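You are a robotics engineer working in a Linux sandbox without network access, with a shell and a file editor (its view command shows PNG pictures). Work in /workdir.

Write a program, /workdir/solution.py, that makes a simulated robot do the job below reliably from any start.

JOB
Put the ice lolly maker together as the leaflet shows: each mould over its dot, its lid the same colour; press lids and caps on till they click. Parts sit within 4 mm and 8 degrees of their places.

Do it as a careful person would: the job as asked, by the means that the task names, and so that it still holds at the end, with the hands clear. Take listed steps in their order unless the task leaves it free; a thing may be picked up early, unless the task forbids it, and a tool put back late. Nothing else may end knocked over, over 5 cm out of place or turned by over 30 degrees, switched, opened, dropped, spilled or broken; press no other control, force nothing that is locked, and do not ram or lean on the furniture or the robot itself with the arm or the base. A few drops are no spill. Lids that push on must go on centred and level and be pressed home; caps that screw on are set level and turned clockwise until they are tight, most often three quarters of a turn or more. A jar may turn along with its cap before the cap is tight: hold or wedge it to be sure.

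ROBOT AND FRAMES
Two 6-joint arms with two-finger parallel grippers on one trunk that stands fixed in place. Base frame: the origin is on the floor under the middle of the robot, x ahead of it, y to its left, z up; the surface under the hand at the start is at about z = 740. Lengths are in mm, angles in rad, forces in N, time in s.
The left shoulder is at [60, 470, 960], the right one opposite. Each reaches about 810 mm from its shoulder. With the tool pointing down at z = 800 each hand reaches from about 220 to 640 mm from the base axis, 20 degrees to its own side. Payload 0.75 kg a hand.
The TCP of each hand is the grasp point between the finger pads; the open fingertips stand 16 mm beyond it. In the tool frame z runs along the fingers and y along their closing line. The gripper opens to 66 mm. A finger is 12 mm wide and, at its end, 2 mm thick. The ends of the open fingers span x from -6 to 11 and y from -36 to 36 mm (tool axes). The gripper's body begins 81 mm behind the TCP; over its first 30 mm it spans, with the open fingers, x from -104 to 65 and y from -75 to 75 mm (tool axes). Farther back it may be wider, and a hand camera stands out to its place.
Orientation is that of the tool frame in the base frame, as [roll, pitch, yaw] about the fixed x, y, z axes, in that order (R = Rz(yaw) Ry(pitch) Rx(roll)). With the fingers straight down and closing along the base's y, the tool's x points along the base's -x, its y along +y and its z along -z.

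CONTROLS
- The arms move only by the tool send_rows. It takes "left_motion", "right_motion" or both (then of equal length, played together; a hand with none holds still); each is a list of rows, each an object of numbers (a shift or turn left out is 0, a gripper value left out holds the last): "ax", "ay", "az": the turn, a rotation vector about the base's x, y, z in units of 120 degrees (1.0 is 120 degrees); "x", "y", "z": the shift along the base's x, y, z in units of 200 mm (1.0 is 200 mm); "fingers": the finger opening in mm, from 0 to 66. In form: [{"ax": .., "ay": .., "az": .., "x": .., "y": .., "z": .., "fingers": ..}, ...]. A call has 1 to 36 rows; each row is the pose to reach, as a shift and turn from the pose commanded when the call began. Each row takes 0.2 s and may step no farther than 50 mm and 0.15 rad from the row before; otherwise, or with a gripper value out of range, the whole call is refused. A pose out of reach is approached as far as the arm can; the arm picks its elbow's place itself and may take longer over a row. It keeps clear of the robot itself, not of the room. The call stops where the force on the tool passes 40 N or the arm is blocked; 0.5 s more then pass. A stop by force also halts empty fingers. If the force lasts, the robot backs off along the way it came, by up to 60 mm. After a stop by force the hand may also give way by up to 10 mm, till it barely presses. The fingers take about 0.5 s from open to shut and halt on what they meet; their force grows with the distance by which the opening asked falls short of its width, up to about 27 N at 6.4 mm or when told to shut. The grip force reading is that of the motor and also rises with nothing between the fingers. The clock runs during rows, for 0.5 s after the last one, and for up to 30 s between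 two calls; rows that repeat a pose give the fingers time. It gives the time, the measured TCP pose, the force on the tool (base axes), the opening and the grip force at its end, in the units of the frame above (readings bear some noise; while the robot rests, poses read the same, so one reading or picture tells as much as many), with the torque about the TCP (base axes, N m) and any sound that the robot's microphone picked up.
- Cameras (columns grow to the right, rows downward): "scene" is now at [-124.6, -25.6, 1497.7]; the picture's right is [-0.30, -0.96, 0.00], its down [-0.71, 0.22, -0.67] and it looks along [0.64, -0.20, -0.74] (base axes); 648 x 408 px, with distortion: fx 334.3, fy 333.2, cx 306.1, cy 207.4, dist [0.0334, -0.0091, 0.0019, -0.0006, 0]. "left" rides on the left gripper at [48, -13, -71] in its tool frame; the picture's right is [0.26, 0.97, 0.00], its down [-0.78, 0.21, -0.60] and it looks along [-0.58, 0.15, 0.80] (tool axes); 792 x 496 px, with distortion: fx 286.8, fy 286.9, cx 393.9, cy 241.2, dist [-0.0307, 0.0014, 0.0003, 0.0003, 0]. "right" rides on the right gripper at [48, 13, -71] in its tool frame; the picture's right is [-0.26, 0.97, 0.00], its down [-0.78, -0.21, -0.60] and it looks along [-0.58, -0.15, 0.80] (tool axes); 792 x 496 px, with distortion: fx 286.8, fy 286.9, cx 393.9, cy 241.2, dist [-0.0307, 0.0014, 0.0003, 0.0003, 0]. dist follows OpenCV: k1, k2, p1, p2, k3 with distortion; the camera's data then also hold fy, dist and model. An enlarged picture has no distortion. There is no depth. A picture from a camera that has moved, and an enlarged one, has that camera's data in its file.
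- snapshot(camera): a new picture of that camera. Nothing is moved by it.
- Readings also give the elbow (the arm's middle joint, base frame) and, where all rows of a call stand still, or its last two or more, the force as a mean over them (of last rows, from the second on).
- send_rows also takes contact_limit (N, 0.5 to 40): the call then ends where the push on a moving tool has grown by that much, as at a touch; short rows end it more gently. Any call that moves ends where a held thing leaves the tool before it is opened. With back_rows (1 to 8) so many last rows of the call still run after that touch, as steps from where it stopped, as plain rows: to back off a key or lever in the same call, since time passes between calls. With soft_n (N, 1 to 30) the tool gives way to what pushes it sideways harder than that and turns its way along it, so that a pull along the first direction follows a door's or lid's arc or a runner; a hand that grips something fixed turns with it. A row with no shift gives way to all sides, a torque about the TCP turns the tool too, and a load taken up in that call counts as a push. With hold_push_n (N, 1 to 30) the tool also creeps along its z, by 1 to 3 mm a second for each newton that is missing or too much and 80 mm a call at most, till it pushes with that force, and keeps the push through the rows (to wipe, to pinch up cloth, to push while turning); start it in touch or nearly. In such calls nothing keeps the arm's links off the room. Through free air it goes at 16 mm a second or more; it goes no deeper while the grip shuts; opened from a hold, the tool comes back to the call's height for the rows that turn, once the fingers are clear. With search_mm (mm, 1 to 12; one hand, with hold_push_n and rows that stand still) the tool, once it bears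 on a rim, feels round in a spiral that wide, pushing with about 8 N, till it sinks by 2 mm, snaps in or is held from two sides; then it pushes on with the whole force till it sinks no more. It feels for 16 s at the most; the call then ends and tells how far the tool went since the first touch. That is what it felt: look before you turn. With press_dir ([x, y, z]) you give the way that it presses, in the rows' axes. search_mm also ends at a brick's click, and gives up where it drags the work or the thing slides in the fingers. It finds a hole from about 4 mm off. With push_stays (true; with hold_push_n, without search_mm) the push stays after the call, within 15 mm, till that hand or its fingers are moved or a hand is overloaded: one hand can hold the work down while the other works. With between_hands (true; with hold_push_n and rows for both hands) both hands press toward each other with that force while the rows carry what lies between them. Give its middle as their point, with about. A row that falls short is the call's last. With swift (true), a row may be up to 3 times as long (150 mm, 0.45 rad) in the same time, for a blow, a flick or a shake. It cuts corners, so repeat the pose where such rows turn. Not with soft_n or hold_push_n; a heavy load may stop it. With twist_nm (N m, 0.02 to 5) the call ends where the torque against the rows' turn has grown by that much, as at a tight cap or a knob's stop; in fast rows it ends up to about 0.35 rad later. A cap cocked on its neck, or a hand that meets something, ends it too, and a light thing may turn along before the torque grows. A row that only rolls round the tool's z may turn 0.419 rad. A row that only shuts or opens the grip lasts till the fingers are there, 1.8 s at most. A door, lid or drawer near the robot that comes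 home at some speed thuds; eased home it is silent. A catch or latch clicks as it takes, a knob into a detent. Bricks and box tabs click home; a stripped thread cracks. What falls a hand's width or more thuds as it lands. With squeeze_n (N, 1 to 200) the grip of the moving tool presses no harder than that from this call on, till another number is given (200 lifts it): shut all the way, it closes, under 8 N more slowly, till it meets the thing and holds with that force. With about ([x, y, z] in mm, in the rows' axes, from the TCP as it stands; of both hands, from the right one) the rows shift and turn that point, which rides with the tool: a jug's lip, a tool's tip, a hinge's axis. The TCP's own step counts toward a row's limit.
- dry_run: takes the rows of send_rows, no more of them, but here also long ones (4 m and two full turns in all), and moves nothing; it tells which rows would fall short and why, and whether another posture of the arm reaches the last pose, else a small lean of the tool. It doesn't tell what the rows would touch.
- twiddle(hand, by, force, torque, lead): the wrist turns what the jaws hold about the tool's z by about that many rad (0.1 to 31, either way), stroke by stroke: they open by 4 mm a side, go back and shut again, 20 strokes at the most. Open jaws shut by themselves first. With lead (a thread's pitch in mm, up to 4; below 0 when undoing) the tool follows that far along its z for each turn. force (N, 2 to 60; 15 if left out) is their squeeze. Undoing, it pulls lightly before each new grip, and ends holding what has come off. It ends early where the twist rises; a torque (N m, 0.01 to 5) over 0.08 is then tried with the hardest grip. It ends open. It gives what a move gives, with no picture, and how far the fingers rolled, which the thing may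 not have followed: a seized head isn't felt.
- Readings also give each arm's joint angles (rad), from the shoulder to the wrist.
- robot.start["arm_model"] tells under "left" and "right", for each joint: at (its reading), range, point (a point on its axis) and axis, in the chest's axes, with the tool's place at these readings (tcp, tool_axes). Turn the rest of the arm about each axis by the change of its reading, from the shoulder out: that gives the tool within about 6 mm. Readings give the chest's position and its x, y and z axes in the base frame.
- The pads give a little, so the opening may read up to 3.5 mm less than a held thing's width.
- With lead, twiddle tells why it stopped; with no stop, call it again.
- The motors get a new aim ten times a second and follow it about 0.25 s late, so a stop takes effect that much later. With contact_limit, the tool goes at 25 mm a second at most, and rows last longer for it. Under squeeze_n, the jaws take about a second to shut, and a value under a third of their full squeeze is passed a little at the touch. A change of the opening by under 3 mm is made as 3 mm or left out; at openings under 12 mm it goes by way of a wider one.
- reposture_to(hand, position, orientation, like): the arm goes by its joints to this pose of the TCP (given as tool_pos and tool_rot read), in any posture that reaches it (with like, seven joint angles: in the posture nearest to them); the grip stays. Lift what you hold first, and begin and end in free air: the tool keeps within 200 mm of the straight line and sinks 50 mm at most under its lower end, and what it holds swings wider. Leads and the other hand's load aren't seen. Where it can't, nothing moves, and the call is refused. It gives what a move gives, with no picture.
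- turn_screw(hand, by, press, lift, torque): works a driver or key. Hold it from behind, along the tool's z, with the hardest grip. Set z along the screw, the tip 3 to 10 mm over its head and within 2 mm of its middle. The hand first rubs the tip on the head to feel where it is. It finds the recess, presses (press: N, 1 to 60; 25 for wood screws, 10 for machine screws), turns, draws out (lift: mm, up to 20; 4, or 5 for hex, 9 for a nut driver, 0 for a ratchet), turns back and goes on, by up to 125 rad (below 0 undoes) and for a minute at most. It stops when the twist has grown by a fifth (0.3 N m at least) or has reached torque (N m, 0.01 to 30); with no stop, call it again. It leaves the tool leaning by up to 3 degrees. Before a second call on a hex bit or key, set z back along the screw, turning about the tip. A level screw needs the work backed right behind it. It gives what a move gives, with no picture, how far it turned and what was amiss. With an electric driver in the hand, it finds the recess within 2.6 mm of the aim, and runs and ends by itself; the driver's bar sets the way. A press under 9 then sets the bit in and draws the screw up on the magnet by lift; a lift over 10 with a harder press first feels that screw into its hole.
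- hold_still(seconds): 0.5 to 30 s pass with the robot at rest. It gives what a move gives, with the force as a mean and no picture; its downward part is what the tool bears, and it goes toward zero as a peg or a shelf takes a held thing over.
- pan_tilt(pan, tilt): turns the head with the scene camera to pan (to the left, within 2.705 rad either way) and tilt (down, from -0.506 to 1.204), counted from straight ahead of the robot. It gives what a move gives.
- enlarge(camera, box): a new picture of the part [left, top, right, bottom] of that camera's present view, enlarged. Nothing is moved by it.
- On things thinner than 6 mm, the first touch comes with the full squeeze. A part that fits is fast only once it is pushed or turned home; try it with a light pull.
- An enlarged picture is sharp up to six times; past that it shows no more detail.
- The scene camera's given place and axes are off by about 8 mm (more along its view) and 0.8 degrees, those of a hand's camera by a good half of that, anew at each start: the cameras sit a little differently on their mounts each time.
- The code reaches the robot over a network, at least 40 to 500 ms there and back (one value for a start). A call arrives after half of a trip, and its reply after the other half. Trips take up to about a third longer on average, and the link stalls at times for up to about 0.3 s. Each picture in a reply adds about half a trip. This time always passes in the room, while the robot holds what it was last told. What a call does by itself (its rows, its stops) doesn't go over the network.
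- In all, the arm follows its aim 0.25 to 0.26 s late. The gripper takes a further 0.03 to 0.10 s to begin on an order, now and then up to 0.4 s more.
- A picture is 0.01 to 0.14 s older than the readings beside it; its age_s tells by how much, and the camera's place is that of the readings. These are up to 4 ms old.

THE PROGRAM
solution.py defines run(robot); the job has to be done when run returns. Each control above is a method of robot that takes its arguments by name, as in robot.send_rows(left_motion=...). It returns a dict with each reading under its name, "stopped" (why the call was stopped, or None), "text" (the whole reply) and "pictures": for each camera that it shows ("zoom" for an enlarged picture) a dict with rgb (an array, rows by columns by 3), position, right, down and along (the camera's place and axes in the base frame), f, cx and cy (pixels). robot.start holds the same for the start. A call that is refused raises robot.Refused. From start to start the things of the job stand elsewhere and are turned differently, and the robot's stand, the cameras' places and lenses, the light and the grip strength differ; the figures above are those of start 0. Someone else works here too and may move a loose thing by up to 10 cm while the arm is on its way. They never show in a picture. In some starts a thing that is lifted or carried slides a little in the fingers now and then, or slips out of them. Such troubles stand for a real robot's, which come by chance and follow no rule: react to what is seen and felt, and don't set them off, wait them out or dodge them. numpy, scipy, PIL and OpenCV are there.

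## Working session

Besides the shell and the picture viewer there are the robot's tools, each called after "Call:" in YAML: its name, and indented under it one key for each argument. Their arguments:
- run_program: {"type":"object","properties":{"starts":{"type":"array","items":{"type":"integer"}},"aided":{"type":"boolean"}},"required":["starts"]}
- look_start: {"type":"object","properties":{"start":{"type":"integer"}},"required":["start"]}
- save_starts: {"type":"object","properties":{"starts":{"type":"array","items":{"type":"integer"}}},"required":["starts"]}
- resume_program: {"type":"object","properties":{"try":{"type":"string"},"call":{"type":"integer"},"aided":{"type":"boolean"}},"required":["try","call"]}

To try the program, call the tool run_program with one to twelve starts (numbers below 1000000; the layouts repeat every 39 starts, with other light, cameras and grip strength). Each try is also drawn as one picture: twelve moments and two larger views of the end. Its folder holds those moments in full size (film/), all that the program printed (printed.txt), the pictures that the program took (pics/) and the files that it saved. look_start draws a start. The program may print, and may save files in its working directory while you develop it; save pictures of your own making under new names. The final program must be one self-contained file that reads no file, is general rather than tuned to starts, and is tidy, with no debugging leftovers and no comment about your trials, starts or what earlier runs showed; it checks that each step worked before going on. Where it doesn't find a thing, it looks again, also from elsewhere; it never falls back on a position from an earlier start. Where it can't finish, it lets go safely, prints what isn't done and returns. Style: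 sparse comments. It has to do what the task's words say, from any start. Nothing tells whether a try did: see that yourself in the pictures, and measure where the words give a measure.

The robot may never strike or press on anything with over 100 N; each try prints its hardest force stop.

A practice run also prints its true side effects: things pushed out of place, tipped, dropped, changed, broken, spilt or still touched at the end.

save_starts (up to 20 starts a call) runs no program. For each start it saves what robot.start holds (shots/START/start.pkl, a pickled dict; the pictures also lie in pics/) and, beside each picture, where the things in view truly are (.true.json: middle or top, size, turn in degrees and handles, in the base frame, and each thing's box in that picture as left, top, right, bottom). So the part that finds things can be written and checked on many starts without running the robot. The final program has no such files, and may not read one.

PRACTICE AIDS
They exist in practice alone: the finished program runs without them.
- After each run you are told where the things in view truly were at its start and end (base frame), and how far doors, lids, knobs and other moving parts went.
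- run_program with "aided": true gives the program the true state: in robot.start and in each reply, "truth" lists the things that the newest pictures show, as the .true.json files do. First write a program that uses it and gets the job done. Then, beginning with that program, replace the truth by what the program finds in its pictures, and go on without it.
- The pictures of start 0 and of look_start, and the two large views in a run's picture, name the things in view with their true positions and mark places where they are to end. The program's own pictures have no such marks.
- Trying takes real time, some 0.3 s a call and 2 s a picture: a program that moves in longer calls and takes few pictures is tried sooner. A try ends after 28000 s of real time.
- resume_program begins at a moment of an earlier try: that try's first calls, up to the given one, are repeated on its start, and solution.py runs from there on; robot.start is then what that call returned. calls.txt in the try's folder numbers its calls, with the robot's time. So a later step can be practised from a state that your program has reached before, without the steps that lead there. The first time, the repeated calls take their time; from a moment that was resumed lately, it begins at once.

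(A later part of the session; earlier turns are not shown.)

Call:
run_program:
  starts: [44,53]
  aided: true

```text
start 44: the program ran to its end; ended at 918 s after 604 calls; force stops 0; side effects: none; picture: runs/021_start44/film.png
truly, at the start (base frame, mm): lolly stand base middle [427.0, -113.0, 754.0], turned -90.0 degrees; mould plate middle [549.0, -149.0, 757.0], turned -99.0 degrees; stand post middle [409.0, -346.0, 793.0], turned -65.0 degrees; stand post middle [455.0, -325.0, 793.0], turned -65.0 degrees; red lolly mould middle [291.0, 40.0, 784.0], turned 114.0 degrees; lolly stick middle [428.0, -387.0, 795.0], turned -65.0 degrees; yellow lolly mould middle [553.0, 67.0, 784.0], turned -66.0 degrees; lolly stick middle [447.0, -428.0, 795.0], turned -65.0 degrees; green lolly mould middle [616.0, 231.0, 784.0], turned -94.0 degrees; lolly stick middle [474.0, -366.0, 795.0], turned -65.0 degrees; blue lolly mould middle [413.0, 80.0, 784.0], turned 133.0 degrees; lolly stick middle [493.0, -407.0, 795.0], turned -65.0 degrees; post cap middle [334.0, -53.0, 748.0], turned -45.0 degrees; post cap middle [352.0, 103.0, 748.0], turned 109.0 degrees; red mould lid middle [299.0, -412.0, 750.0], turned -146.0 degrees; yellow mould lid middle [615.0, -428.0, 750.0], turned 111.0 degrees
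truly, at the end (base frame, mm): lolly stand base middle [426.0, -113.0, 754.0], turned -90.0 degrees; mould plate middle [426.0, -112.0, 827.0], turned -90.0 degrees; stand post middle [426.0, 3.0, 796.0], turned 19.0 degrees; stand post middle [426.0, -227.0, 796.0], turned 0.0 degrees; red lolly mould middle [426.0, -39.0, 805.0], turned 100.0 degrees; lolly stick middle [425.0, -184.0, 849.0], turned -80.0 degrees; yellow lolly mould middle [426.0, -87.0, 805.0], turned -79.0 degrees; lolly stick middle [425.0, -137.0, 849.0], turned -69.0 degrees; green lolly mould middle [426.0, -137.0, 805.0], turned -165.0 degrees; lolly stick middle [426.0, -87.0, 849.0], turned -59.0 degrees; blue lolly mould middle [425.0, -184.0, 805.0], turned 144.0 degrees; lolly stick middle [426.0, -40.0, 849.0], turned 11.0 degrees; post cap middle [426.0, -228.0, 840.0], turned -4.0 degrees; post cap middle [426.0, 3.0, 840.0], turned 129.0 degrees; red mould lid middle [426.0, -39.0, 850.0], turned 14.0 degrees; yellow mould lid middle [426.0, -87.0, 850.0], turned 161.0 degrees
The lolly maker is put together.

start 53: the program ran to its end; ended at 895 s after 639 calls; force stops 0; side effects: none; picture: runs/021_start53/film.png
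truly, at the start (base frame, mm): lolly stand base middle [474.0, 0.0, 754.0], turned -81.0 degrees; mould plate middle [623.0, -19.0, 757.0], turned -102.0 degrees; stand post middle [495.0, -194.0, 793.0], turned -94.0 degrees; stand post middle [545.0, -197.0, 793.0], turned -94.0 degrees; red lolly mould middle [545.0, 273.0, 784.0], turned -55.0 degrees; lolly stick middle [492.0, -239.0, 795.0], turned -94.0 degrees; yellow lolly mould middle [396.0, 234.0, 784.0], turned 30.0 degrees; lolly stick middle [488.0, -284.0, 795.0], turned -94.0 degrees; green lolly mould middle [317.0, 35.0, 784.0], turned -112.0 degrees; lolly stick middle [541.0, -242.0, 795.0], turned -94.0 degrees; blue lolly mould middle [568.0, 177.0, 784.0], turned -4.0 degrees; lolly stick middle [538.0, -287.0, 795.0], turned -94.0 degrees; post cap middle [379.0, -170.0, 748.0], turned 162.0 degrees; post cap middle [420.0, -226.0, 748.0], turned -49.0 degrees; red mould lid middle [678.0, -318.0, 750.0], turned 132.0 degrees; yellow mould lid middle [425.0, -342.0, 750.0], turned 58.0 degrees
truly, at the end (base frame, mm): lolly stand base middle [474.0, 0.0, 754.0], turned -81.0 degrees; mould plate middle [474.0, 1.0, 827.0], turned -81.0 degrees; stand post middle [456.0, 113.0, 796.0], turned 14.0 degrees; stand post middle [492.0, -114.0, 796.0], turned -129.0 degrees; red lolly mould middle [463.0, 72.0, 805.0], turned -34.0 degrees; lolly stick middle [477.0, -24.0, 849.0], turned -49.0 degrees; yellow lolly mould middle [470.0, 25.0, 805.0], turned 60.0 degrees; lolly stick middle [484.0, -71.0, 849.0], turned -89.0 degrees; green lolly mould middle [478.0, -24.0, 805.0], turned -103.0 degrees; lolly stick middle [470.0, 25.0, 849.0], turned -99.0 degrees; blue lolly mould middle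 [485.0, -71.0, 805.0], turned 16.0 degrees; lolly stick middle [464.0, 72.0, 849.0], turned -140.0 degrees; post cap middle [456.0, 113.0, 840.0], turned -89.0 degrees; post cap middle [492.0, -114.0, 840.0], turned 1.0 degrees; red mould lid middle [463.0, 72.0, 850.0], turned 153.0 degrees; yellow mould lid middle [470.0, 25.0, 850.0], turned 10.0 degrees
The lolly maker is put together.
```

```bash
cd /workdir; ls; ls runs | tail -8; wc -l src/*.py; grep -A6 "] press" runs/021*/log.txt | cut -c1-220 | head -80
```

```text
dev
pics
runs
shots
solution.py
src
start0
v
020_start46
020_start48
020_start49
020_start52
020_start53
020_start57
021_start44
021_start53
  479 src/a_shapes.py
  369 src/b_world.py
  188 src/c_rig.py
  111 src/d_plan.py
  591 src/e_job.py
 1738 total
runs/021_start44/log.txt:[138] press cap
runs/021_start44/log.txt-  [140] look right cap=0.85/d0.2 plate=0.92/d0.2 base=0.87/d0.3 | 
runs/021_start44/log.txt-  [145] settle 4 [ 0.8 -0.8 -0.9] 0.4deg
runs/021_start44/log.txt-  [152] sink p0:0.8(-0,-0)F3 p0:0.8(0,0)F6 p4:0.2(1,1)F11 p4:0.2(1,1)F9 p8:0.4(1,0)F6 p12:-0.1(0,-0)F18 p16:-1.0(-0,-0)F21*
runs/021_start44/log.txt-  [155] look right cap=0.95/d0.2 plate=0.97/d0.3 base=0.85/d0.1 | 
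runs/021_start44/log.txt-[155] cap at [357. 104.] -> plate [-115.    0.] L0 left cost 1.5 az-70 tilt18 -0.0 cpu 0.2 real 230
runs/021_start44/log.txt-  [158] look left cap=0.80/d0.5 | 
--
runs/021_start44/log.txt:[186] press cap
runs/021_start44/log.txt-  [189] look right cap=0.96/d0.4 plate=0.94/d0.6 base=0.96/d0.7 | 
runs/021_start44/log.txt-  [190] settle 0 [-0.6 -0.3  2.3] 1.2deg
runs/021_start44/log.txt-  [195] sink p0:2.6(-0,1)F-1 p0:0.7(1,2)F6 p0:0.5(1,1)F4 p4:0.5(1,0)F8 p8:-0.8(1,1)F13*
runs/021_start44/log.txt-  [198] look right cap=0.94/d0.4 plate=0.90/d0.6 base=0.98/d0.1 | 
runs/021_start44/log.txt-[198] blue mould at [418.  80.] -> plate [72.  0.] L0 right cost 1.7 az70 tilt27 -0.0 cpu 0.2 real 289
runs/021_start44/log.txt-  [200] look right blue mould=0.83/d0.5 | 
--
runs/021_start44/log.txt:[354] press red lid
runs/021_start44/log.txt-  [356] look right red lid=0.97/d0.2 red mould=0.94/d0.2 plate=0.90/d0.2 base=0.81/d0.2 | 
runs/021_start44/log.txt-  [359] settle 2 [0.9 0.1 1.7] 0.5deg
runs/021_start44/log.txt-  [366] sink p0:6.9(-0,0)F5 p0:1.2(-1,-1)F2 p0:1.3(1,1)F-1 p4:0.7(0,1)F8 p8:0.4(1,1)F13 p12:0.3(1,1)F16 p16:-0.8(0,-0)F18*
runs/021_start44/log.txt-  [369] look right red lid=0.95/d1.9 red mould=0.94/d1.6 plate=0.94/d1.1 base=0.80/d0.3 | 
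runs/021_start44/log.txt-[369] yellow lid at [ 618. -428.] -> yellow mould [0. 0.] L0 right cost 0.1 az-0 tilt6 0.0 cpu 0.1 real 592
runs/021_start44/log.txt-  [371] look right yellow lid=0.88/d0.8 | 
--
runs/021_start44/log.txt:[419] press green lid
runs/021_start44/log.txt-  [421] look right green lid=0.90/d0.4 green mould=0.92/d0.4 plate=0.88/d0.5 base=1.00/d0.5 | 
runs/021_start44/log.txt-  [423] settle 1 [ 0.5 -0.4 -0.3] 0.3deg
runs/021_start44/log.txt-  [429] sink p0:1.5(0,-1)F2 p0:1.1(1,-0)F7 p4:1.0(1,0)F9 p8:0.8(1,0)F15 p12:0.6(2,0)F20 p16:-0.3(1,-1)F20*
runs/021_start44/log.txt-  [432] look right green lid=0.97/d1.3 green mould=0.83/d0.8 plate=0.92/d0.5 base=1.00/d0.2 | 
runs/021_start44/log.txt-[432] blue lid at [ 294. -258.] -> blue mould [0. 0.] L0 right cost 0.4 az50 tilt0 0.0 cpu 0.1 real 721
runs/021_start44/log.txt-  [434] look right blue lid=0.85/d0.8 | 
--
runs/021_start44/log.txt:[457] press blue lid
runs/021_start44/log.txt-  [459] look right blue lid=0.97/d0.4 blue mould=0.85/d0.3 plate=0.94/d0.4 base=1.00/d0.4 | 
runs/021_start44/log.txt-  [464] settle 4 [-0.  -0.1  1.2] 1.0deg
runs/021_start44/log.txt-  [472] sink p0:7.0(1,2)F-2 p0:0.9(0,0)F2 p0:0.8(0,0)F5 p4:0.6(0,0)F10 p8:0.4(1,0)F13 p12:0.2(1,0)F18 p16:-0.0(1,1)F20 p20:-1.1(0,1)F24*
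runs/021_start44/log.txt-  [475] look right blue lid=0.96/d1.3 blue mould=0.85/d1.0 plate=0.98/d0.6 base=0.98/d0.1 | 
runs/021_start44/log.txt-[475] stick at [ 495. -406.] -> red lid [0. 0.] L0 right cost 0.5 az-23 tilt18 0.0 cpu 0.2 real 780
runs/021_start44/log.txt-  [477] look right stick=0.74/d0.5 | 
--
runs/021_start53/log.txt:[163] press cap
runs/021_start53/log.txt-  [166] look left cap=0.81/d2.5 plate=1.00/d2.8 base=0.98/d2.8 | 
runs/021_start53/log.txt-  [171] settle 4 [-0.5 -0.1 -1.3] 0.1deg
runs/021_start53/log.txt-  [177] sink p0:5.9(2,-1)F4 p4:1.1(-0,1)F4 p4:1.2(0,-0)F5 p8:1.1(2,-1)F11 p12:0.9(1,-1)F14 p16:-0.2(-0,-0)F19*
runs/021_start53/log.txt-  [180] look left cap=0.84/d0.2 plate=1.00/d0.4 base=0.95/d0.3 | 
runs/021_start53/log.txt-[180] cap at [ 425. -230.] -> plate [115.   0.] L0 right cost 0.2 az-10 tilt9 0.0 cpu 0.1 real 243
runs/021_start53/log.txt-  [183] look right cap=0.93/d1.1 | 
--
runs/021_start53/log.txt:[368] press red lid
runs/021_start53/log.txt-  [371] look left red lid=0.97/d0.4 red mould=0.87/d0.4 plate=0.88/d0.6 base=1.00/d0.6 | gmo:0.5
runs/021_start53/log.txt-  [373] settle 1 [ 0.4  0.7 -0.3] 0.8deg
runs/021_start53/log.txt-  [380] sink p0:2.4(0,-1)F4 p0:1.3(0,0)F5 p0:1.5(1,-0)F2 p4:1.0(1,-0)F11 p8:0.9(1,-0)F16 p12:0.8(1,-0)F19 p16:-0.2(0,-0)F20*
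runs/021_start53/log.txt-  [383] look left red lid=0.96/d1.9 red mould=0.87/d1.6 plate=0.98/d0.8 base=1.00/d0.6 | 
runs/021_start53/log.txt-[383] yellow lid at [ 428. -347.] -> yellow mould [0. 0.] L0 right cost 1.7 az110 tilt27 0.0 cpu 0.1 real 496
runs/021_start53/log.txt-  [386] look right yellow lid=0.98/d1.5 | 
--
runs/021_start53/log.txt:[414] press yellow lid
runs/021_start53/log.txt-  [417] look left yellow lid=0.99/d0.4 yellow mould=0.88/d0.5 plate=0.74/d0.3 base=0.68/d0.3 | 
runs/021_start53/log.txt-  [422] settle 4 [ 0.8 -0.  -2.9] 0.4deg
runs/021_start53/log.txt-  [428] sink p0:1.3(-1,1)F4 p0:1.4(1,-1)F6 p4:0.6(1,-1)F9 p4:0.7(1,-0)F10 p8:0.5(1,-1)F15 p12:-0.4(0,-0)F18*
runs/021_start53/log.txt-  [431] look left yellow lid=0.95/d1.2 yellow mould=0.76/d1.1 plate=0.84/d0.8 base=1.00/d0.6 | 
runs/021_start53/log.txt-[431] green lid at [ 647. -231.] -> green mould [0. 0.] L0 right cost 2.1 az40 tilt21 -0.0 cpu 0.1 real 624
runs/021_start53/log.txt-  [434] look right green lid=1.00/d0.2 | 
--
runs/021_start53/log.txt:[460] press green lid
runs/021_start53/log.txt-  [462] look right green lid=1.00/d0.4 green mould=0.94/d0.3 plate=0.96/d0.4 base=0.91/d0.3 | 
runs/021_start53/log.txt-  [465] settle 2 [ 0.1 -0.2  0.2] 0.8deg
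runs/021_start53/log.txt-  [472] sink p0:4.3(1,1)F2 p0:1.3(1,1)F-3 p0:0.8(1,0)F3 p4:0.6(0,0)F7 p8:0.3(1,1)F12 p12:0.1(1,1)F17 p16:-0.8(1,0)F19*
runs/021_start53/log.txt-  [475] look right green lid=0.93/d1.8 green mould=0.81/d1.4 plate=0.89/d0.9 base=0.78/d0.4 | 
runs/021_start53/log.txt-[475] blue lid at [ 328. -297.] -> blue mould [0. 0.] L0 right cost 0.8 az-60 tilt15 -0.0 cpu 0.1 real 693
runs/021_start53/log.txt-  [477] look right blue lid=1.00/d0.6 | 
--
runs/021_start53/log.txt:[500] press blue lid
runs/021_start53/log.txt-  [502] look right blue lid=0.96/d0.2 blue mould=1.00/d0.3 plate=0.96/d0.3 base=0.75/d0.9 | 
runs/021_start53/log.txt-  [505] settle 2 [-0.4 -0.2 -0.6] 0.2deg
runs/021_start53/log.txt-  [511] sink p0:1.7(-0,-0)F2 p0:1.3(0,0)F4 p4:0.8(2,1)F11 p8:0.5(1,1)F12 p12:0.3(2,1)F17 p16:-0.8(2,0)F23*
runs/021_start53/log.txt-  [514] look right blue lid=1.00/d1.4 blue mould=0.75/d1.3 plate=1.00/d1.1 base=0.89/d0.2 | 
runs/021_start53/log.txt-[514] stick at [ 541. -295.] -> red lid [0. 0.] L0 right cost 2.6 az96 tilt39 -0.0 cpu 0.5 real 743
runs/021_start53/log.txt-  [516] look right stick=0.93/d1.2 | 
```

```bash
cd /workdir; cat src/a_shapes.py
```

```text
"""Assembles the ice lolly maker: posts, plate, caps, moulds, lids, sticks.

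Every picture is fitted with outline models of the parts. One Kalman filter holds the poses of
the parts together with the errors of both arms and all three cameras.
"""
import contextlib
import itertools
from collections import namedtuple

import cv2
import numpy as np
from scipy.linalg import block_diag
from scipy.spatial import ConvexHull
from scipy.spatial.transform import Rotation

UP = np.array([0.0, 0.0, 1.0])
EYE = np.eye(3)
DEG = np.pi / 180
TABLE = 740.0
COLOURS = ("red", "yellow", "green", "blue")
HUE = {"red": 356, "yellow": 44, "green": 122, "blue": 220, "teal": 179, "wood": 35}
DOT_X = {"red": -72.0, "yellow": -24.0, "green": 24.0, "blue": 72.0}
SOCKET_X = (-115.0, 115.0)
PADS = np.array([2.5, 0, 12])
# The plate is taken by a web: between two holes, or between the last hole and the end.
WEBS = np.array([-111.2, -48, 0, 48, 111.2])
# How a part may lie after a fall: its lean in degrees and the height of its foot over the table.
FALLEN = {"plate": [(0, 4)], "post": [(90, 8.85)], "cap": [(90, 11), (180, 17)], "mould": [(84, 13.1)],
          "lid": [(90, 20.9), (180, 20)], "stick": [(89, 7.5)]}


class Trouble(Exception):
    """A step didn't work."""


# ---------------------------------------------------------------- geometry

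def rot(v):
    return Rotation.from_rotvec(v).as_matrix()


def rotvec(R):
    return Rotation.from_matrix(R).as_rotvec()


def norm(v):
    return float(np.linalg.norm(v))


def unit(v):
    return v / np.maximum(np.linalg.norm(v, axis=-1, keepdims=True), 1e-9)


def pose(p=(0, 0, 0), R=EYE):
    T = np.eye(4)
    T[:3, :3], T[:3, 3] = R, p
    return T


def inverse(T):
    return pose(-T[:3, :3].T @ T[:3, 3], T[:3, :3].T)


def apply(T, X):
    return np.asarray(X, float) @ T[:3, :3].T + T[:3, 3]


def nudge(T, d):
    """T shifted by d[:3] and turned about its origin by d[3:], both in the parent's axes."""
    return pose(T[:3, 3] + d[:3], rot(d[3:]) @ T[:3, :3])


def twists(origin, axes):
    """Twists about the world's origin for shifts along the axes and turns about them."""
    return np.block([[axes, np.cross(origin, axes.T).T], [np.zeros((3, 3)), axes]])


def lean(T):
    return float(np.arccos(np.clip(T[2, 2], -1, 1)))


def heading(T):
    return float(np.arctan2(T[1, 0], T[0, 0]))


# ---------------------------------------------------------------- shapes

def circle(r, step):
    n = int(np.clip(2 * np.pi * r / step, 12, 72))
    a = (np.arange(n) + 0.5) * 2 * np.pi / n
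    return np.c_[np.cos(a), np.sin(a), 0 * a]


def edge_set(X, N, tone, T=None):
    """Edge points with outward normals, tangents and the tone that lies inside them."""
    return X, N, np.cross(UP, N) if T is None else T, np.full(len(X), tone, "U6")


class Lathe:
    """A solid of revolution. Marks are rings (r, h, side) that get darker toward that side.

    From above and farther than `clear` only its marks stand out.
    """

    def __init__(self, outline, colour, marks=(), x=0.0, clear=np.inf):
        self.r, self.h = np.array(outline, float).T
        self.h = self.h + 1e-3 * np.arange(len(self.h))
        self.colour, self.marks, self.clear = colour, marks, clear
        self.at = np.array([x, 0.0, 0.0])

    def edges(self, eye, step):
        eye = eye - self.at
        out, near = [], norm(eye) < self.clear or eye[2] < 0.3 * norm(eye)
        r, h = np.r_[0, self.r, 0], np.r_[self.h[0], self.h, self.h[-1]]
        faces = unit(np.c_[np.diff(h), -np.diff(r)])
        for k in range(1, len(r) - 1 if near else 1):
            a, b = faces[k - 1], faces[k]
            if a[0] * b[1] - a[1] * b[0] > 0.01:
                N = circle(r[k], step)
                X = N * r[k] + UP * h[k]
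                side, rise = ((eye - X) * N).sum(1), eye[2] - h[k]
                under, over = a[0] * side + a[1] * rise > 0, b[0] * side + b[1] * rise > 0
                rim = under | over if self.colour == "grey" and a @ b < 0.78 else under != over
                out.append(edge_set(X[rim], N[rim], self.colour))
            if b[0] > 0.3 and h[k + 1] - h[k] > 1.5:
                c = (b[0] * r[k] - b[1] * (eye[2] - h[k])) / (b[0] * max(norm(eye[:2]), 1e-3))
                n = int(np.clip((h[k + 1] - h[k]) / step / 1.5, 1, 24))
                t = ((np.arange(n) + 0.5) / n)[:, None]
                for turn in (-1, 1) if abs(c) < 1 else ():
                    w = np.arctan2(eye[1], eye[0]) + turn * np.arccos(c)
                    N = np.array([np.cos(w), np.sin(w), 0])
                    A, B = N * r[k] + UP * h[k], N * r[k + 1] + UP * h[k + 1]
                    out.append(edge_set(A + t * (B - A), N + 0 * t, self.colour, unit(B - A) + 0 * t))
        for radius, height, side in self.marks:
            rise = eye[2] - height if height else -eye[2]
            if rise > 0.7 * norm(eye[:2]) if side < 0 else not near:
                N = circle(radius, step)
                out.append(edge_set(N * radius + UP * height, N * side, "light"))
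        return [(X + self.at, N, T, tone) for X, N, T, tone in out]

    def distance(self, X):
        """Roughly how far these points lie outside."""
        r, h = np.hypot(X[..., 0] - self.at[0], X[..., 1]), X[..., 2]
        tops = [np.hypot(np.maximum(r - a, 0), h - np.clip(h, 0, b)) for a, b in zip(self.r, self.h)]
        return np.min(tops, axis=0)

    def crossings(self, O, D):
        """Ray parameters at which O + t D is tested, and whether it lies inside there."""
        O = O - self.at
        nearest = -(O[:, :2] * D[:, :2]).sum(1) / np.maximum((D[:, :2] ** 2).sum(1), 1e-9)
        t = np.c_[(self.h - O[:, 2:]) / np.where(D[:, 2:] == 0, 1e-9, D[:, 2:]), nearest,
                  1 - 2.5 / np.linalg.norm(D, axis=1)]
        P = O[:, None] + t[..., None] * D[:, None]
        r = np.c_[np.tile(self.r, (len(O), 1)), np.interp(P[:, -2:, 2], self.h, self.r, 0, 0)]
        return t, np.hypot(P[..., 0], P[..., 1]) < r


class Slab:
    """A rounded plate with holes (x, r, r of the chamfer) along its middle line."""

    def __init__(self, a, b, corner, low, high, colour, holes=()):
        self.a, self.b, self.corner, self.low, self.high = a, b, corner, low, high
        self.colour, self.holes = colour, holes

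    def edges(self, eye, step):
        half = np.array([self.a, self.b, 0]) - [self.corner, self.corner, 0]
        N = circle(self.corner, step)
        X, N = [N * self.corner + np.sign(N) * half], [N]
        for axis, side in itertools.product((0, 1), (-1, 1)):
            t = np.linspace(-1, 1, int(np.clip(2 * half[axis] / step, 4, 50)))[:, None]
            X.append(t * half * EYE[axis] + side * EYE[1 - axis] * (half + self.corner))
            N.append(side * EYE[1 - axis] + 0 * t)
        X, N = np.concatenate(X), np.concatenate(N)
        facing = (((eye - X) * N).sum(1) > 0) == (eye[2] > self.high)
        X[:, 2] = self.high if self.colour == "white" else np.where(facing, self.low, self.high)
        out = [edge_set(X, N, self.colour)]
        for x, r, wide in self.holes:
            N = circle(r, step)
            X = N * r + [x, 0, self.high - (wide - r)]
            side = -((eye - X) * N).sum(1)
            X[side > 0, 2] = self.low
            over = -side > eye[2] - self.high
            X[over] += (N[over] + UP) * (wide - r)
            out.append(edge_set(X, -N, self.colour))
        return out

    def distance(self, X):
        beyond = np.maximum(np.abs(X[..., :2]) - [self.a - self.corner, self.b - self.corner], 0)
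        return np.hypot(np.maximum(np.linalg.norm(beyond, axis=-1) - self.corner, 0), np.maximum(X[..., 2] - self.high, 0))

    def crossings(self, O, D):
        heights = np.linspace(self.low + 0.05, self.high - 0.05, 3)
        t = (heights - O[:, 2:]) / np.where(D[:, 2:] == 0, 1e-9, D[:, 2:])
        P = O[:, None] + t[..., None] * D[:, None]
        beyond = np.maximum(np.abs(P[..., :2]) - [self.a - self.corner, self.b - self.corner], 0)
        inside = np.linalg.norm(beyond, axis=2) < self.corner
        for x, r, wide in self.holes:
            inside &= np.hypot(P[..., 0] - x, P[..., 1]) > [r, r, wide]
        return t, inside


def solids_of(kind, colour):
    if kind == "base":
        dots = [Lathe([(17.9, 12.1), (17.9, 12.2)], c, x=x) for c, x in DOT_X.items()]
        sockets = [Lathe([(10.8, 12), (10.8, 27.8)], "white", [(6.2, 26.8, -1)], x, 0) for x in SOCKET_X]
        return [Slab(134.8, 44.7, 20.4, 0, 12, "white")] + dots + sockets
    if kind == "plate":
        holes = [(x, 17.7, 18.5) for x in DOT_X.values()] + [(x, 5.5, 6.3) for x in SOCKET_X]
        return [Slab(132.7, 27.7, 16, 0.2, 7, "teal", holes)]
    if kind == "rack":
        return [Slab(61.7, 41.8, 6.4, 0, 25, "wood")]
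    if kind == "post":
        return [Lathe([(4.8, 0), (5.8, 1), (5.8, 16), (8.85, 16), (8.85, 71.8), (4.85, 71.8), (4.85, 86.8),
                       (3.85, 87.8)], "teal")]
    if kind == "cap":
        return [Lathe([(11, 0), (11, 13.6), (8, 17)], "grey", [(8, 17, 1), (11, 13.6, 1), (5.1, 0, -1)], clear=260)]
    if kind == "mould":
        return [Lathe([(13.2, 0), (17.05, 69.9), (20.3, 69.9), (20.3, 72.7), (16.75, 72.7), (16.75, 87.7)], colour,
                      [(14.9, 87.7, -1)])]
    if kind == "lid":
        return [Lathe([(20.9, 0), (20.9, 11.4), (8.7, 11.4), (8.7, 20)], colour, [(4.15, 18.6, -1), (17.1, 0, -1)])]
    return [Lathe([(3, 0), (3.9, 2), (3.9, 62.3), (9, 62.3), (9, 64.5), (6.15, 64.5), (8, 93.8), (7, 98.8), (3.9, 102)],
                  "grey")]


class Body:
    """Something with a pose T in the frame of its parent: the room (None), a body or an arm."""

    def __init__(self, index, T=np.eye(4), parent=None):
        self.index, self.T, self.parent, self.known = index, T, parent, False


class Part(Body):
    def __init__(self, index, kind, colour):
        super().__init__(index)
        self.kind, self.colour = kind, colour
        self.name = colour + " " + kind if colour in COLOURS else kind
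        self.solids = solids_of(kind, colour)
        body = self.solids[0]
        self.flat, self.slender = isinstance(body, Slab), kind in ("post", "stick")
        self.radius = body.a if self.flat else body.r.max()
        self.height = body.high if self.flat else body.h[-1]
        self.middle = UP * self.height / 2
        self.standing = [] if self.slender else [pose(UP * (TABLE + 14 * (kind == "plate")))]
        self.fallen = [pose(UP * (TABLE + h), rot(EYE[1] * angle * DEG)) for angle, h in FALLEN.get(kind, ())]
        self.seat, self.places = None, []

    def holders(self):
        """The parts that this one sits in, from the nearest down."""
        return [self.parent] + self.parent.holders() if isinstance(self.parent, Part) else []

    def unseat(self):
        if self.seat:
            self.seat.part = self.seat = None

    def distance(self, X):
        return np.min([solid.distance(X) for solid in self.solids], axis=0)

    def edges(self, eye, step):
        sets = [e for solid in self.solids for e in solid.edges(eye, step)]
        sets = sets or [edge_set(np.zeros((0, 3)), np.zeros((0, 3)), "light")]
        return [np.concatenate(column) for column in zip(*sets)]


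class Fingers(Body):
    # Sections from the tip back: z, x from, x to, y from, y to (beyond the opening).
    SECTIONS = np.array([[16, -3.5, 8.5, 0, 2], [-15, -13, 16, 2, 12], [-38, -23, 23, 4, 22],
                         [-50, -28, 32, 5, 26], [-62, -28, 30, 6, 26]], float)
    # Straight edges near a tip: from, to, outward normal.
    EDGES = np.array([[[-2.5, 0, 16], [7.5, 0, 16], [0, -1, 0.5]],
                      [[-2.74, 0.08, 15], [-16.33, 3.66, -25], [0, -1, 0]],
                      [[7.74, 2.15, 15], [12.84, 10.66, -8], [1, 0, 0]]])
    CORNERS = np.array([[x, y, z] for z, x0, x1, y0, y1 in SECTIONS for x in (x0, x1) for y in (y0, y1)])
    PLANES = ConvexHull(CORNERS).equations
    kind, middle = "fingers", np.zeros(3)

    def edges(self, eye, step):
        sets = []
        for side, (a, b, n) in itertools.product((-1, 1), self.EDGES):
            flip = np.array([1, side, 1])
            t = np.linspace(0.08, 1, 12)[:, None]
            X = (a + t * (b - a) + [0, self.parent.opening / 2, 0]) * flip
            sets.append(edge_set(X, unit(n) * flip + 0 * t, "dark", unit(b - a) * flip + 0 * t))
        return [np.concatenate(column) for column in zip(*sets)]

    def hide(self, O, D):
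        """Whether a finger lies between O and O + D."""
        hidden = np.zeros(len(D), bool)
        for side in (-1, 1):
            flip = np.array([1, side, 1])
            height = (O * flip - [0, self.parent.opening / 2, 0]) @ self.PLANES[:, :3].T + self.PLANES[:, 3] - 0.6
            rate = (D * flip) @ self.PLANES[:, :3].T + 1e-9
            t = -height / rate
            hidden |= np.where(rate < 0, t, 0).max(1) < np.where(rate > 0, t, 1).min(1).clip(0, 1)
        return hidden


class Leaflet:
    """The board that leans back in about that direction to the side."""
    ACROSS, UPWARD = np.array([0, 212.0, 0]), 150 * np.array([np.sin(0.55), 0, np.cos(0.55)])

    def __init__(self, view, side):
        t = np.linspace(-0.9, 0.9, 12)[:, None]
        rims = [edge_set(self.UPWARD + sign * a + t * b, sign * unit(a) + 0 * t, "white", unit(b) + 0 * t)
                for a, b in itertools.permutations((self.ACROSS, self.UPWARD)) for sign in (-1, 1)]
        X, N, tangents, tones = map(np.concatenate, zip(*rims))
        grid, best = np.mgrid[-130:150:6, -300:300:6, 0:1].reshape(3, -1).T, -np.inf
        for yaw in np.arange(-20, 21, 2.5) * DEG:
            R = rot(UP * yaw)
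            T = pose([650, side, TABLE], R)
            score = view.contrast(apply(T, X), view.normals(apply(T, X), N @ R.T, tangents @ R.T)[1], tones, grid, 2.5)
            if score.max() > best:
                best, self.T = score.max(), pose(T[:3, 3] + grid[score.argmax()], R)

    def distance(self, X):
        X, slope = apply(inverse(self.T), X), unit(self.UPWARD)
        beyond = [X @ np.cross(slope, EYE[1]), np.abs(X[..., 1]) - norm(self.ACROSS), X @ slope - 2 * norm(self.UPWARD)]
        return np.max(beyond, axis=0)


# ---------------------------------------------------------------- pictures

def likeness(rgb, tone):
    """About 1 where the colours have that tone, about 0 elsewhere. Grey is white that may lie in shade."""
    rgb = rgb + 4
    if tone in ("white", "grey"):
        return 1.8 * np.log(rgb.min(-1) / 115)
    if tone == "light":
        return 1.8 * np.log(rgb.max(-1) / 115)
    if tone == "dark":
        return -0.6 * np.log(rgb.max(-1) / 70)
    total = rgb.sum(-1)
    a = (rgb[..., 0] - 0.5 * (rgb[..., 1] + rgb[..., 2])) / total
    b = 0.866 * (rgb[..., 1] - rgb[..., 2]) / total
    c, s = np.cos(HUE[tone] * DEG), np.sin(HUE[tone] * DEG)
    return np.sqrt(np.clip((a * c + b * s - np.abs(b * c - a * s) - 0.035) / 0.25, 0, 1))


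def sample(image, uv, outside=0):
    flat = np.ascontiguousarray(uv, np.float32).reshape(-1, 2)
    count = len(flat)
    grid = np.concatenate([flat, np.zeros((-count % 512 + 512, 2), np.float32)]).reshape(-1, 512, 2)
    values = cv2.remap(image, grid, None, cv2.INTER_LINEAR, borderValue=outside)
    return values.reshape(-1, *image.shape[2:])[:count].reshape(*uv.shape[:-1], *image.shape[2:])


def balanced(rgb):
    """The picture with its greys made neutral and of a standard brightness."""
    pixels = rgb[::4, ::4].reshape(-1, 3).astype(np.float32) + 1
    grey = np.ones(3, np.float32)
    for tolerance in (1.5, 1.2, 1.12):
        plain = pixels / grey
        chosen = (plain.max(1) < tolerance * plain.min(1)) & (pixels.max(1) > 55)
        if chosen.sum() < 200:
            break
        grey = np.median(pixels[chosen], axis=0)
    gain = 115 / grey if grey.max() > 1 else grey
    return cv2.GaussianBlur(rgb.astype(np.float32), (0, 0), 0.6) * gain


def camera_pose(picture):
    u, _, v = np.linalg.svd(np.c_[picture["right"], picture["down"], picture["along"]])
    return pose(picture["position"], u @ v)


class View:
    """A picture, with the body of the camera that took it."""

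    def __init__(self, picture, camera):
        self.camera, self.T = camera, camera_pose(picture)
        self.image = balanced(picture["rgb"])
        self.f = np.array([picture["f"], picture.get("fy", picture["f"])])
        self.centre = np.array([picture["cx"], picture["cy"]])
        self.dist = np.array(picture.get("dist", np.zeros(5)), float)
        dark = (self.image.max(2) < 42).astype(np.uint8)
        dark = cv2.morphologyEx(dark, cv2.MORPH_OPEN, np.ones((25, 25), np.uint8))
        self.free = 1 - dark.astype(np.float32) * (camera.parent is None)
        self.maps = {}

    @property
    def eye(self):
        return self.T[:3, 3]

    def depth(self, X):
        return (X - self.eye) @ self.T[:3, 2]

    def scale(self, X):
        """Millimetres to a pixel there."""
        return np.maximum(self.depth(X), 40) / self.f[0]

    def project(self, X):
        P = (X - self.eye) @ self.T[:3, :3]
        z = np.maximum(P[..., 2], 1.0)
        x, y = P[..., 0] / z, P[..., 1] / z
        k1, k2, p1, p2 = self.dist[:4]
        r2 = np.minimum(x * x + y * y, 5)
        g = 1 + k1 * r2 + k2 * r2 * r2
        u = x * g + p2 * r2 + 2 * np.clip(p1 * x * y + p2 * x * x, -0.02, 0.02)
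        v = y * g + p1 * r2 + 2 * np.clip(p1 * y * y + p2 * x * y, -0.02, 0.02)
        return np.stack([u, v], -1) * self.f + self.centre

    def hit(self, uv, height):
        """Where the rays through these pixels meet a level plane."""
        plain = ((np.asarray(uv, float) - self.centre) / self.f).reshape(-1, 1, 2)
        plain = cv2.undistortPoints(plain, EYE, self.dist).reshape(-1, 2)
        D = np.c_[plain, np.ones(len(plain))] @ self.T[:3, :3].T
        return self.eye + D * ((height - self.eye[2]) / np.minimum(D[:, 2], -1e-3))[:, None]

    def shows(self, X):
        uv = self.project(X)
        inside = ((uv > 4) & (uv < np.array(self.free.shape[::-1]) - 5)).all(-1)
        return inside & (sample(self.free, uv) > 0.99) & (self.depth(X) > 20)

    def map(self, tone):
        if tone not in self.maps:
            self.maps[tone] = likeness(self.image, tone).astype(np.float32)
        return self.maps[tone]

    def table_edge(self):
        """How far ahead the light table top begins."""
        grid = np.mgrid[180:440:5, -200:200:10, TABLE:TABLE + 1][..., 0].transpose(1, 2, 0)
        light = np.median(sample(self.image, self.project(grid)).max(2), axis=1)
        return grid[np.argmax(light > (light.min() + np.median(light[-16:])) / 2), 0, 0]

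    def normals(self, X, N, T):
        uv = self.project(X)
        t = unit(self.project(X + 0.05 * T) - uv)
        n = np.c_[-t[:, 1], t[:, 0]]
        return uv, n * np.where(((self.project(X + 0.05 * N) - uv) * n).sum(1) < 0, -1, 1)[:, None]

    def find_edges(self, uv, n, tones, spread):
        """How far along each normal the likeliest edge lies, and whether there is one."""
        reach = int(2.2 * spread) + 4
        k = np.arange(-reach, reach + 0.1, 0.5)
        line = uv[:, None] + k[:, None] * n[:, None]
        colours = sum(sample(self.image, line + d * n[:, None, ::-1] * [1, -1]) for d in (-1, 0, 1)) / 3
        slope = np.pad(np.linalg.norm(colours[:, 2:] - colours[:, :-2], axis=2), ((0, 0), (1, 1)))
        like = np.zeros(slope.shape, np.float32)
        for tone in set(tones):
            like[tones == tone] = likeness(colours[tones == tone], tone)
        drop = np.pad(like[:, :-8] - like[:, 8:], ((0, 0), (4, 4)))
        drop[tones == "white"] = np.maximum(drop, -0.6 * drop)[tones == "white"]
        pale = np.roll(np.ptp(colours, axis=2) < 0.3 * colours.max(2) + 6, 5, 1)
        drop[tones == "grey"] = ((0.07 + np.abs(drop)) * pale)[tones == "grey"]
        peak = (slope >= np.roll(slope, 1, 1)) & (slope > np.roll(slope, -1, 1))
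        peak &= (drop > 0.14) & (slope > 2.5) & (sample(self.free, line) > 0.5)
        score = peak * np.minimum(drop, 0.6) * np.sqrt(np.minimum(slope, 30)) * np.exp(-0.5 * (k / spread) ** 2)
        i, j = np.arange(len(uv)), score.argmax(1).clip(1, len(k) - 2)
        a, b, c = slope[i, j - 1], slope[i, j], slope[i, j + 1]
        return k[j] + np.clip(0.25 * (a - c) / np.minimum(a - 2 * b + c, -1e-6), -0.25, 0.25), score[i, j] > 0.02

    def edge_distances(self):
        """For each of eight directions, how far off the nearest edge across it lies."""
        if "edges" not in self.maps:
            soft = np.log(cv2.GaussianBlur(self.image, (0, 0), 0.7) + 40) * 125
            dx, dy = (cv2.Sobel(soft, cv2.CV_32F, *order) for order in ((1, 0), (0, 1)))
            strongest = np.hypot(dx, dy).argmax(2)[..., None]
            dx, dy = (np.take_along_axis(d, strongest, 2)[..., 0] for d in (dx, dy))
            edges = cv2.Canny(dx.astype(np.int16), dy.astype(np.int16), 7, 12, L2gradient=True) > 0
            angle = np.arctan2(dy, dx)
            self.maps["edges"] = [cv2.distanceTransform(np.uint8(~edges | (np.abs(np.sin(angle - k * np.pi / 8)) > 0.36)),
                                                        cv2.DIST_L2, 3) for k in range(8)]
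        return self.maps["edges"]

    def nearness(self, uv, n, blur):
        """How well each of several outlines with these normals lies on edges."""
        bins = np.round(np.arctan2(n[:, 1], n[:, 0]) * 8 / np.pi) % 8
        far = [sample(image, uv[:, bins == k], 9) for k, image in enumerate(self.edge_distances())]
        return np.mean(1 / (1 + (np.concatenate(far, 1) / blur) ** 2), 1)

    def contrast(self, X, n, tones, shifts, gap):
        """Mean drop of likeness across the outline, for each of these shifts of it."""
        uv = self.project(X + shifts[:, None])
        drop = np.zeros(uv.shape[:2], np.float32)
        for tone in set(tones):
            m, image = tones == tone, self.map(tone)
            drop[:, m] = sample(image, uv[:, m] - gap * n[m]) - sample(image, uv[:, m] + gap * n[m])
        free = sample(self.free, uv) > 0.5
        return (np.clip(drop, -0.6, 0.6) * free).sum(1) / (0.6 * np.maximum(free.sum(1), 0.6 * len(X)))
```

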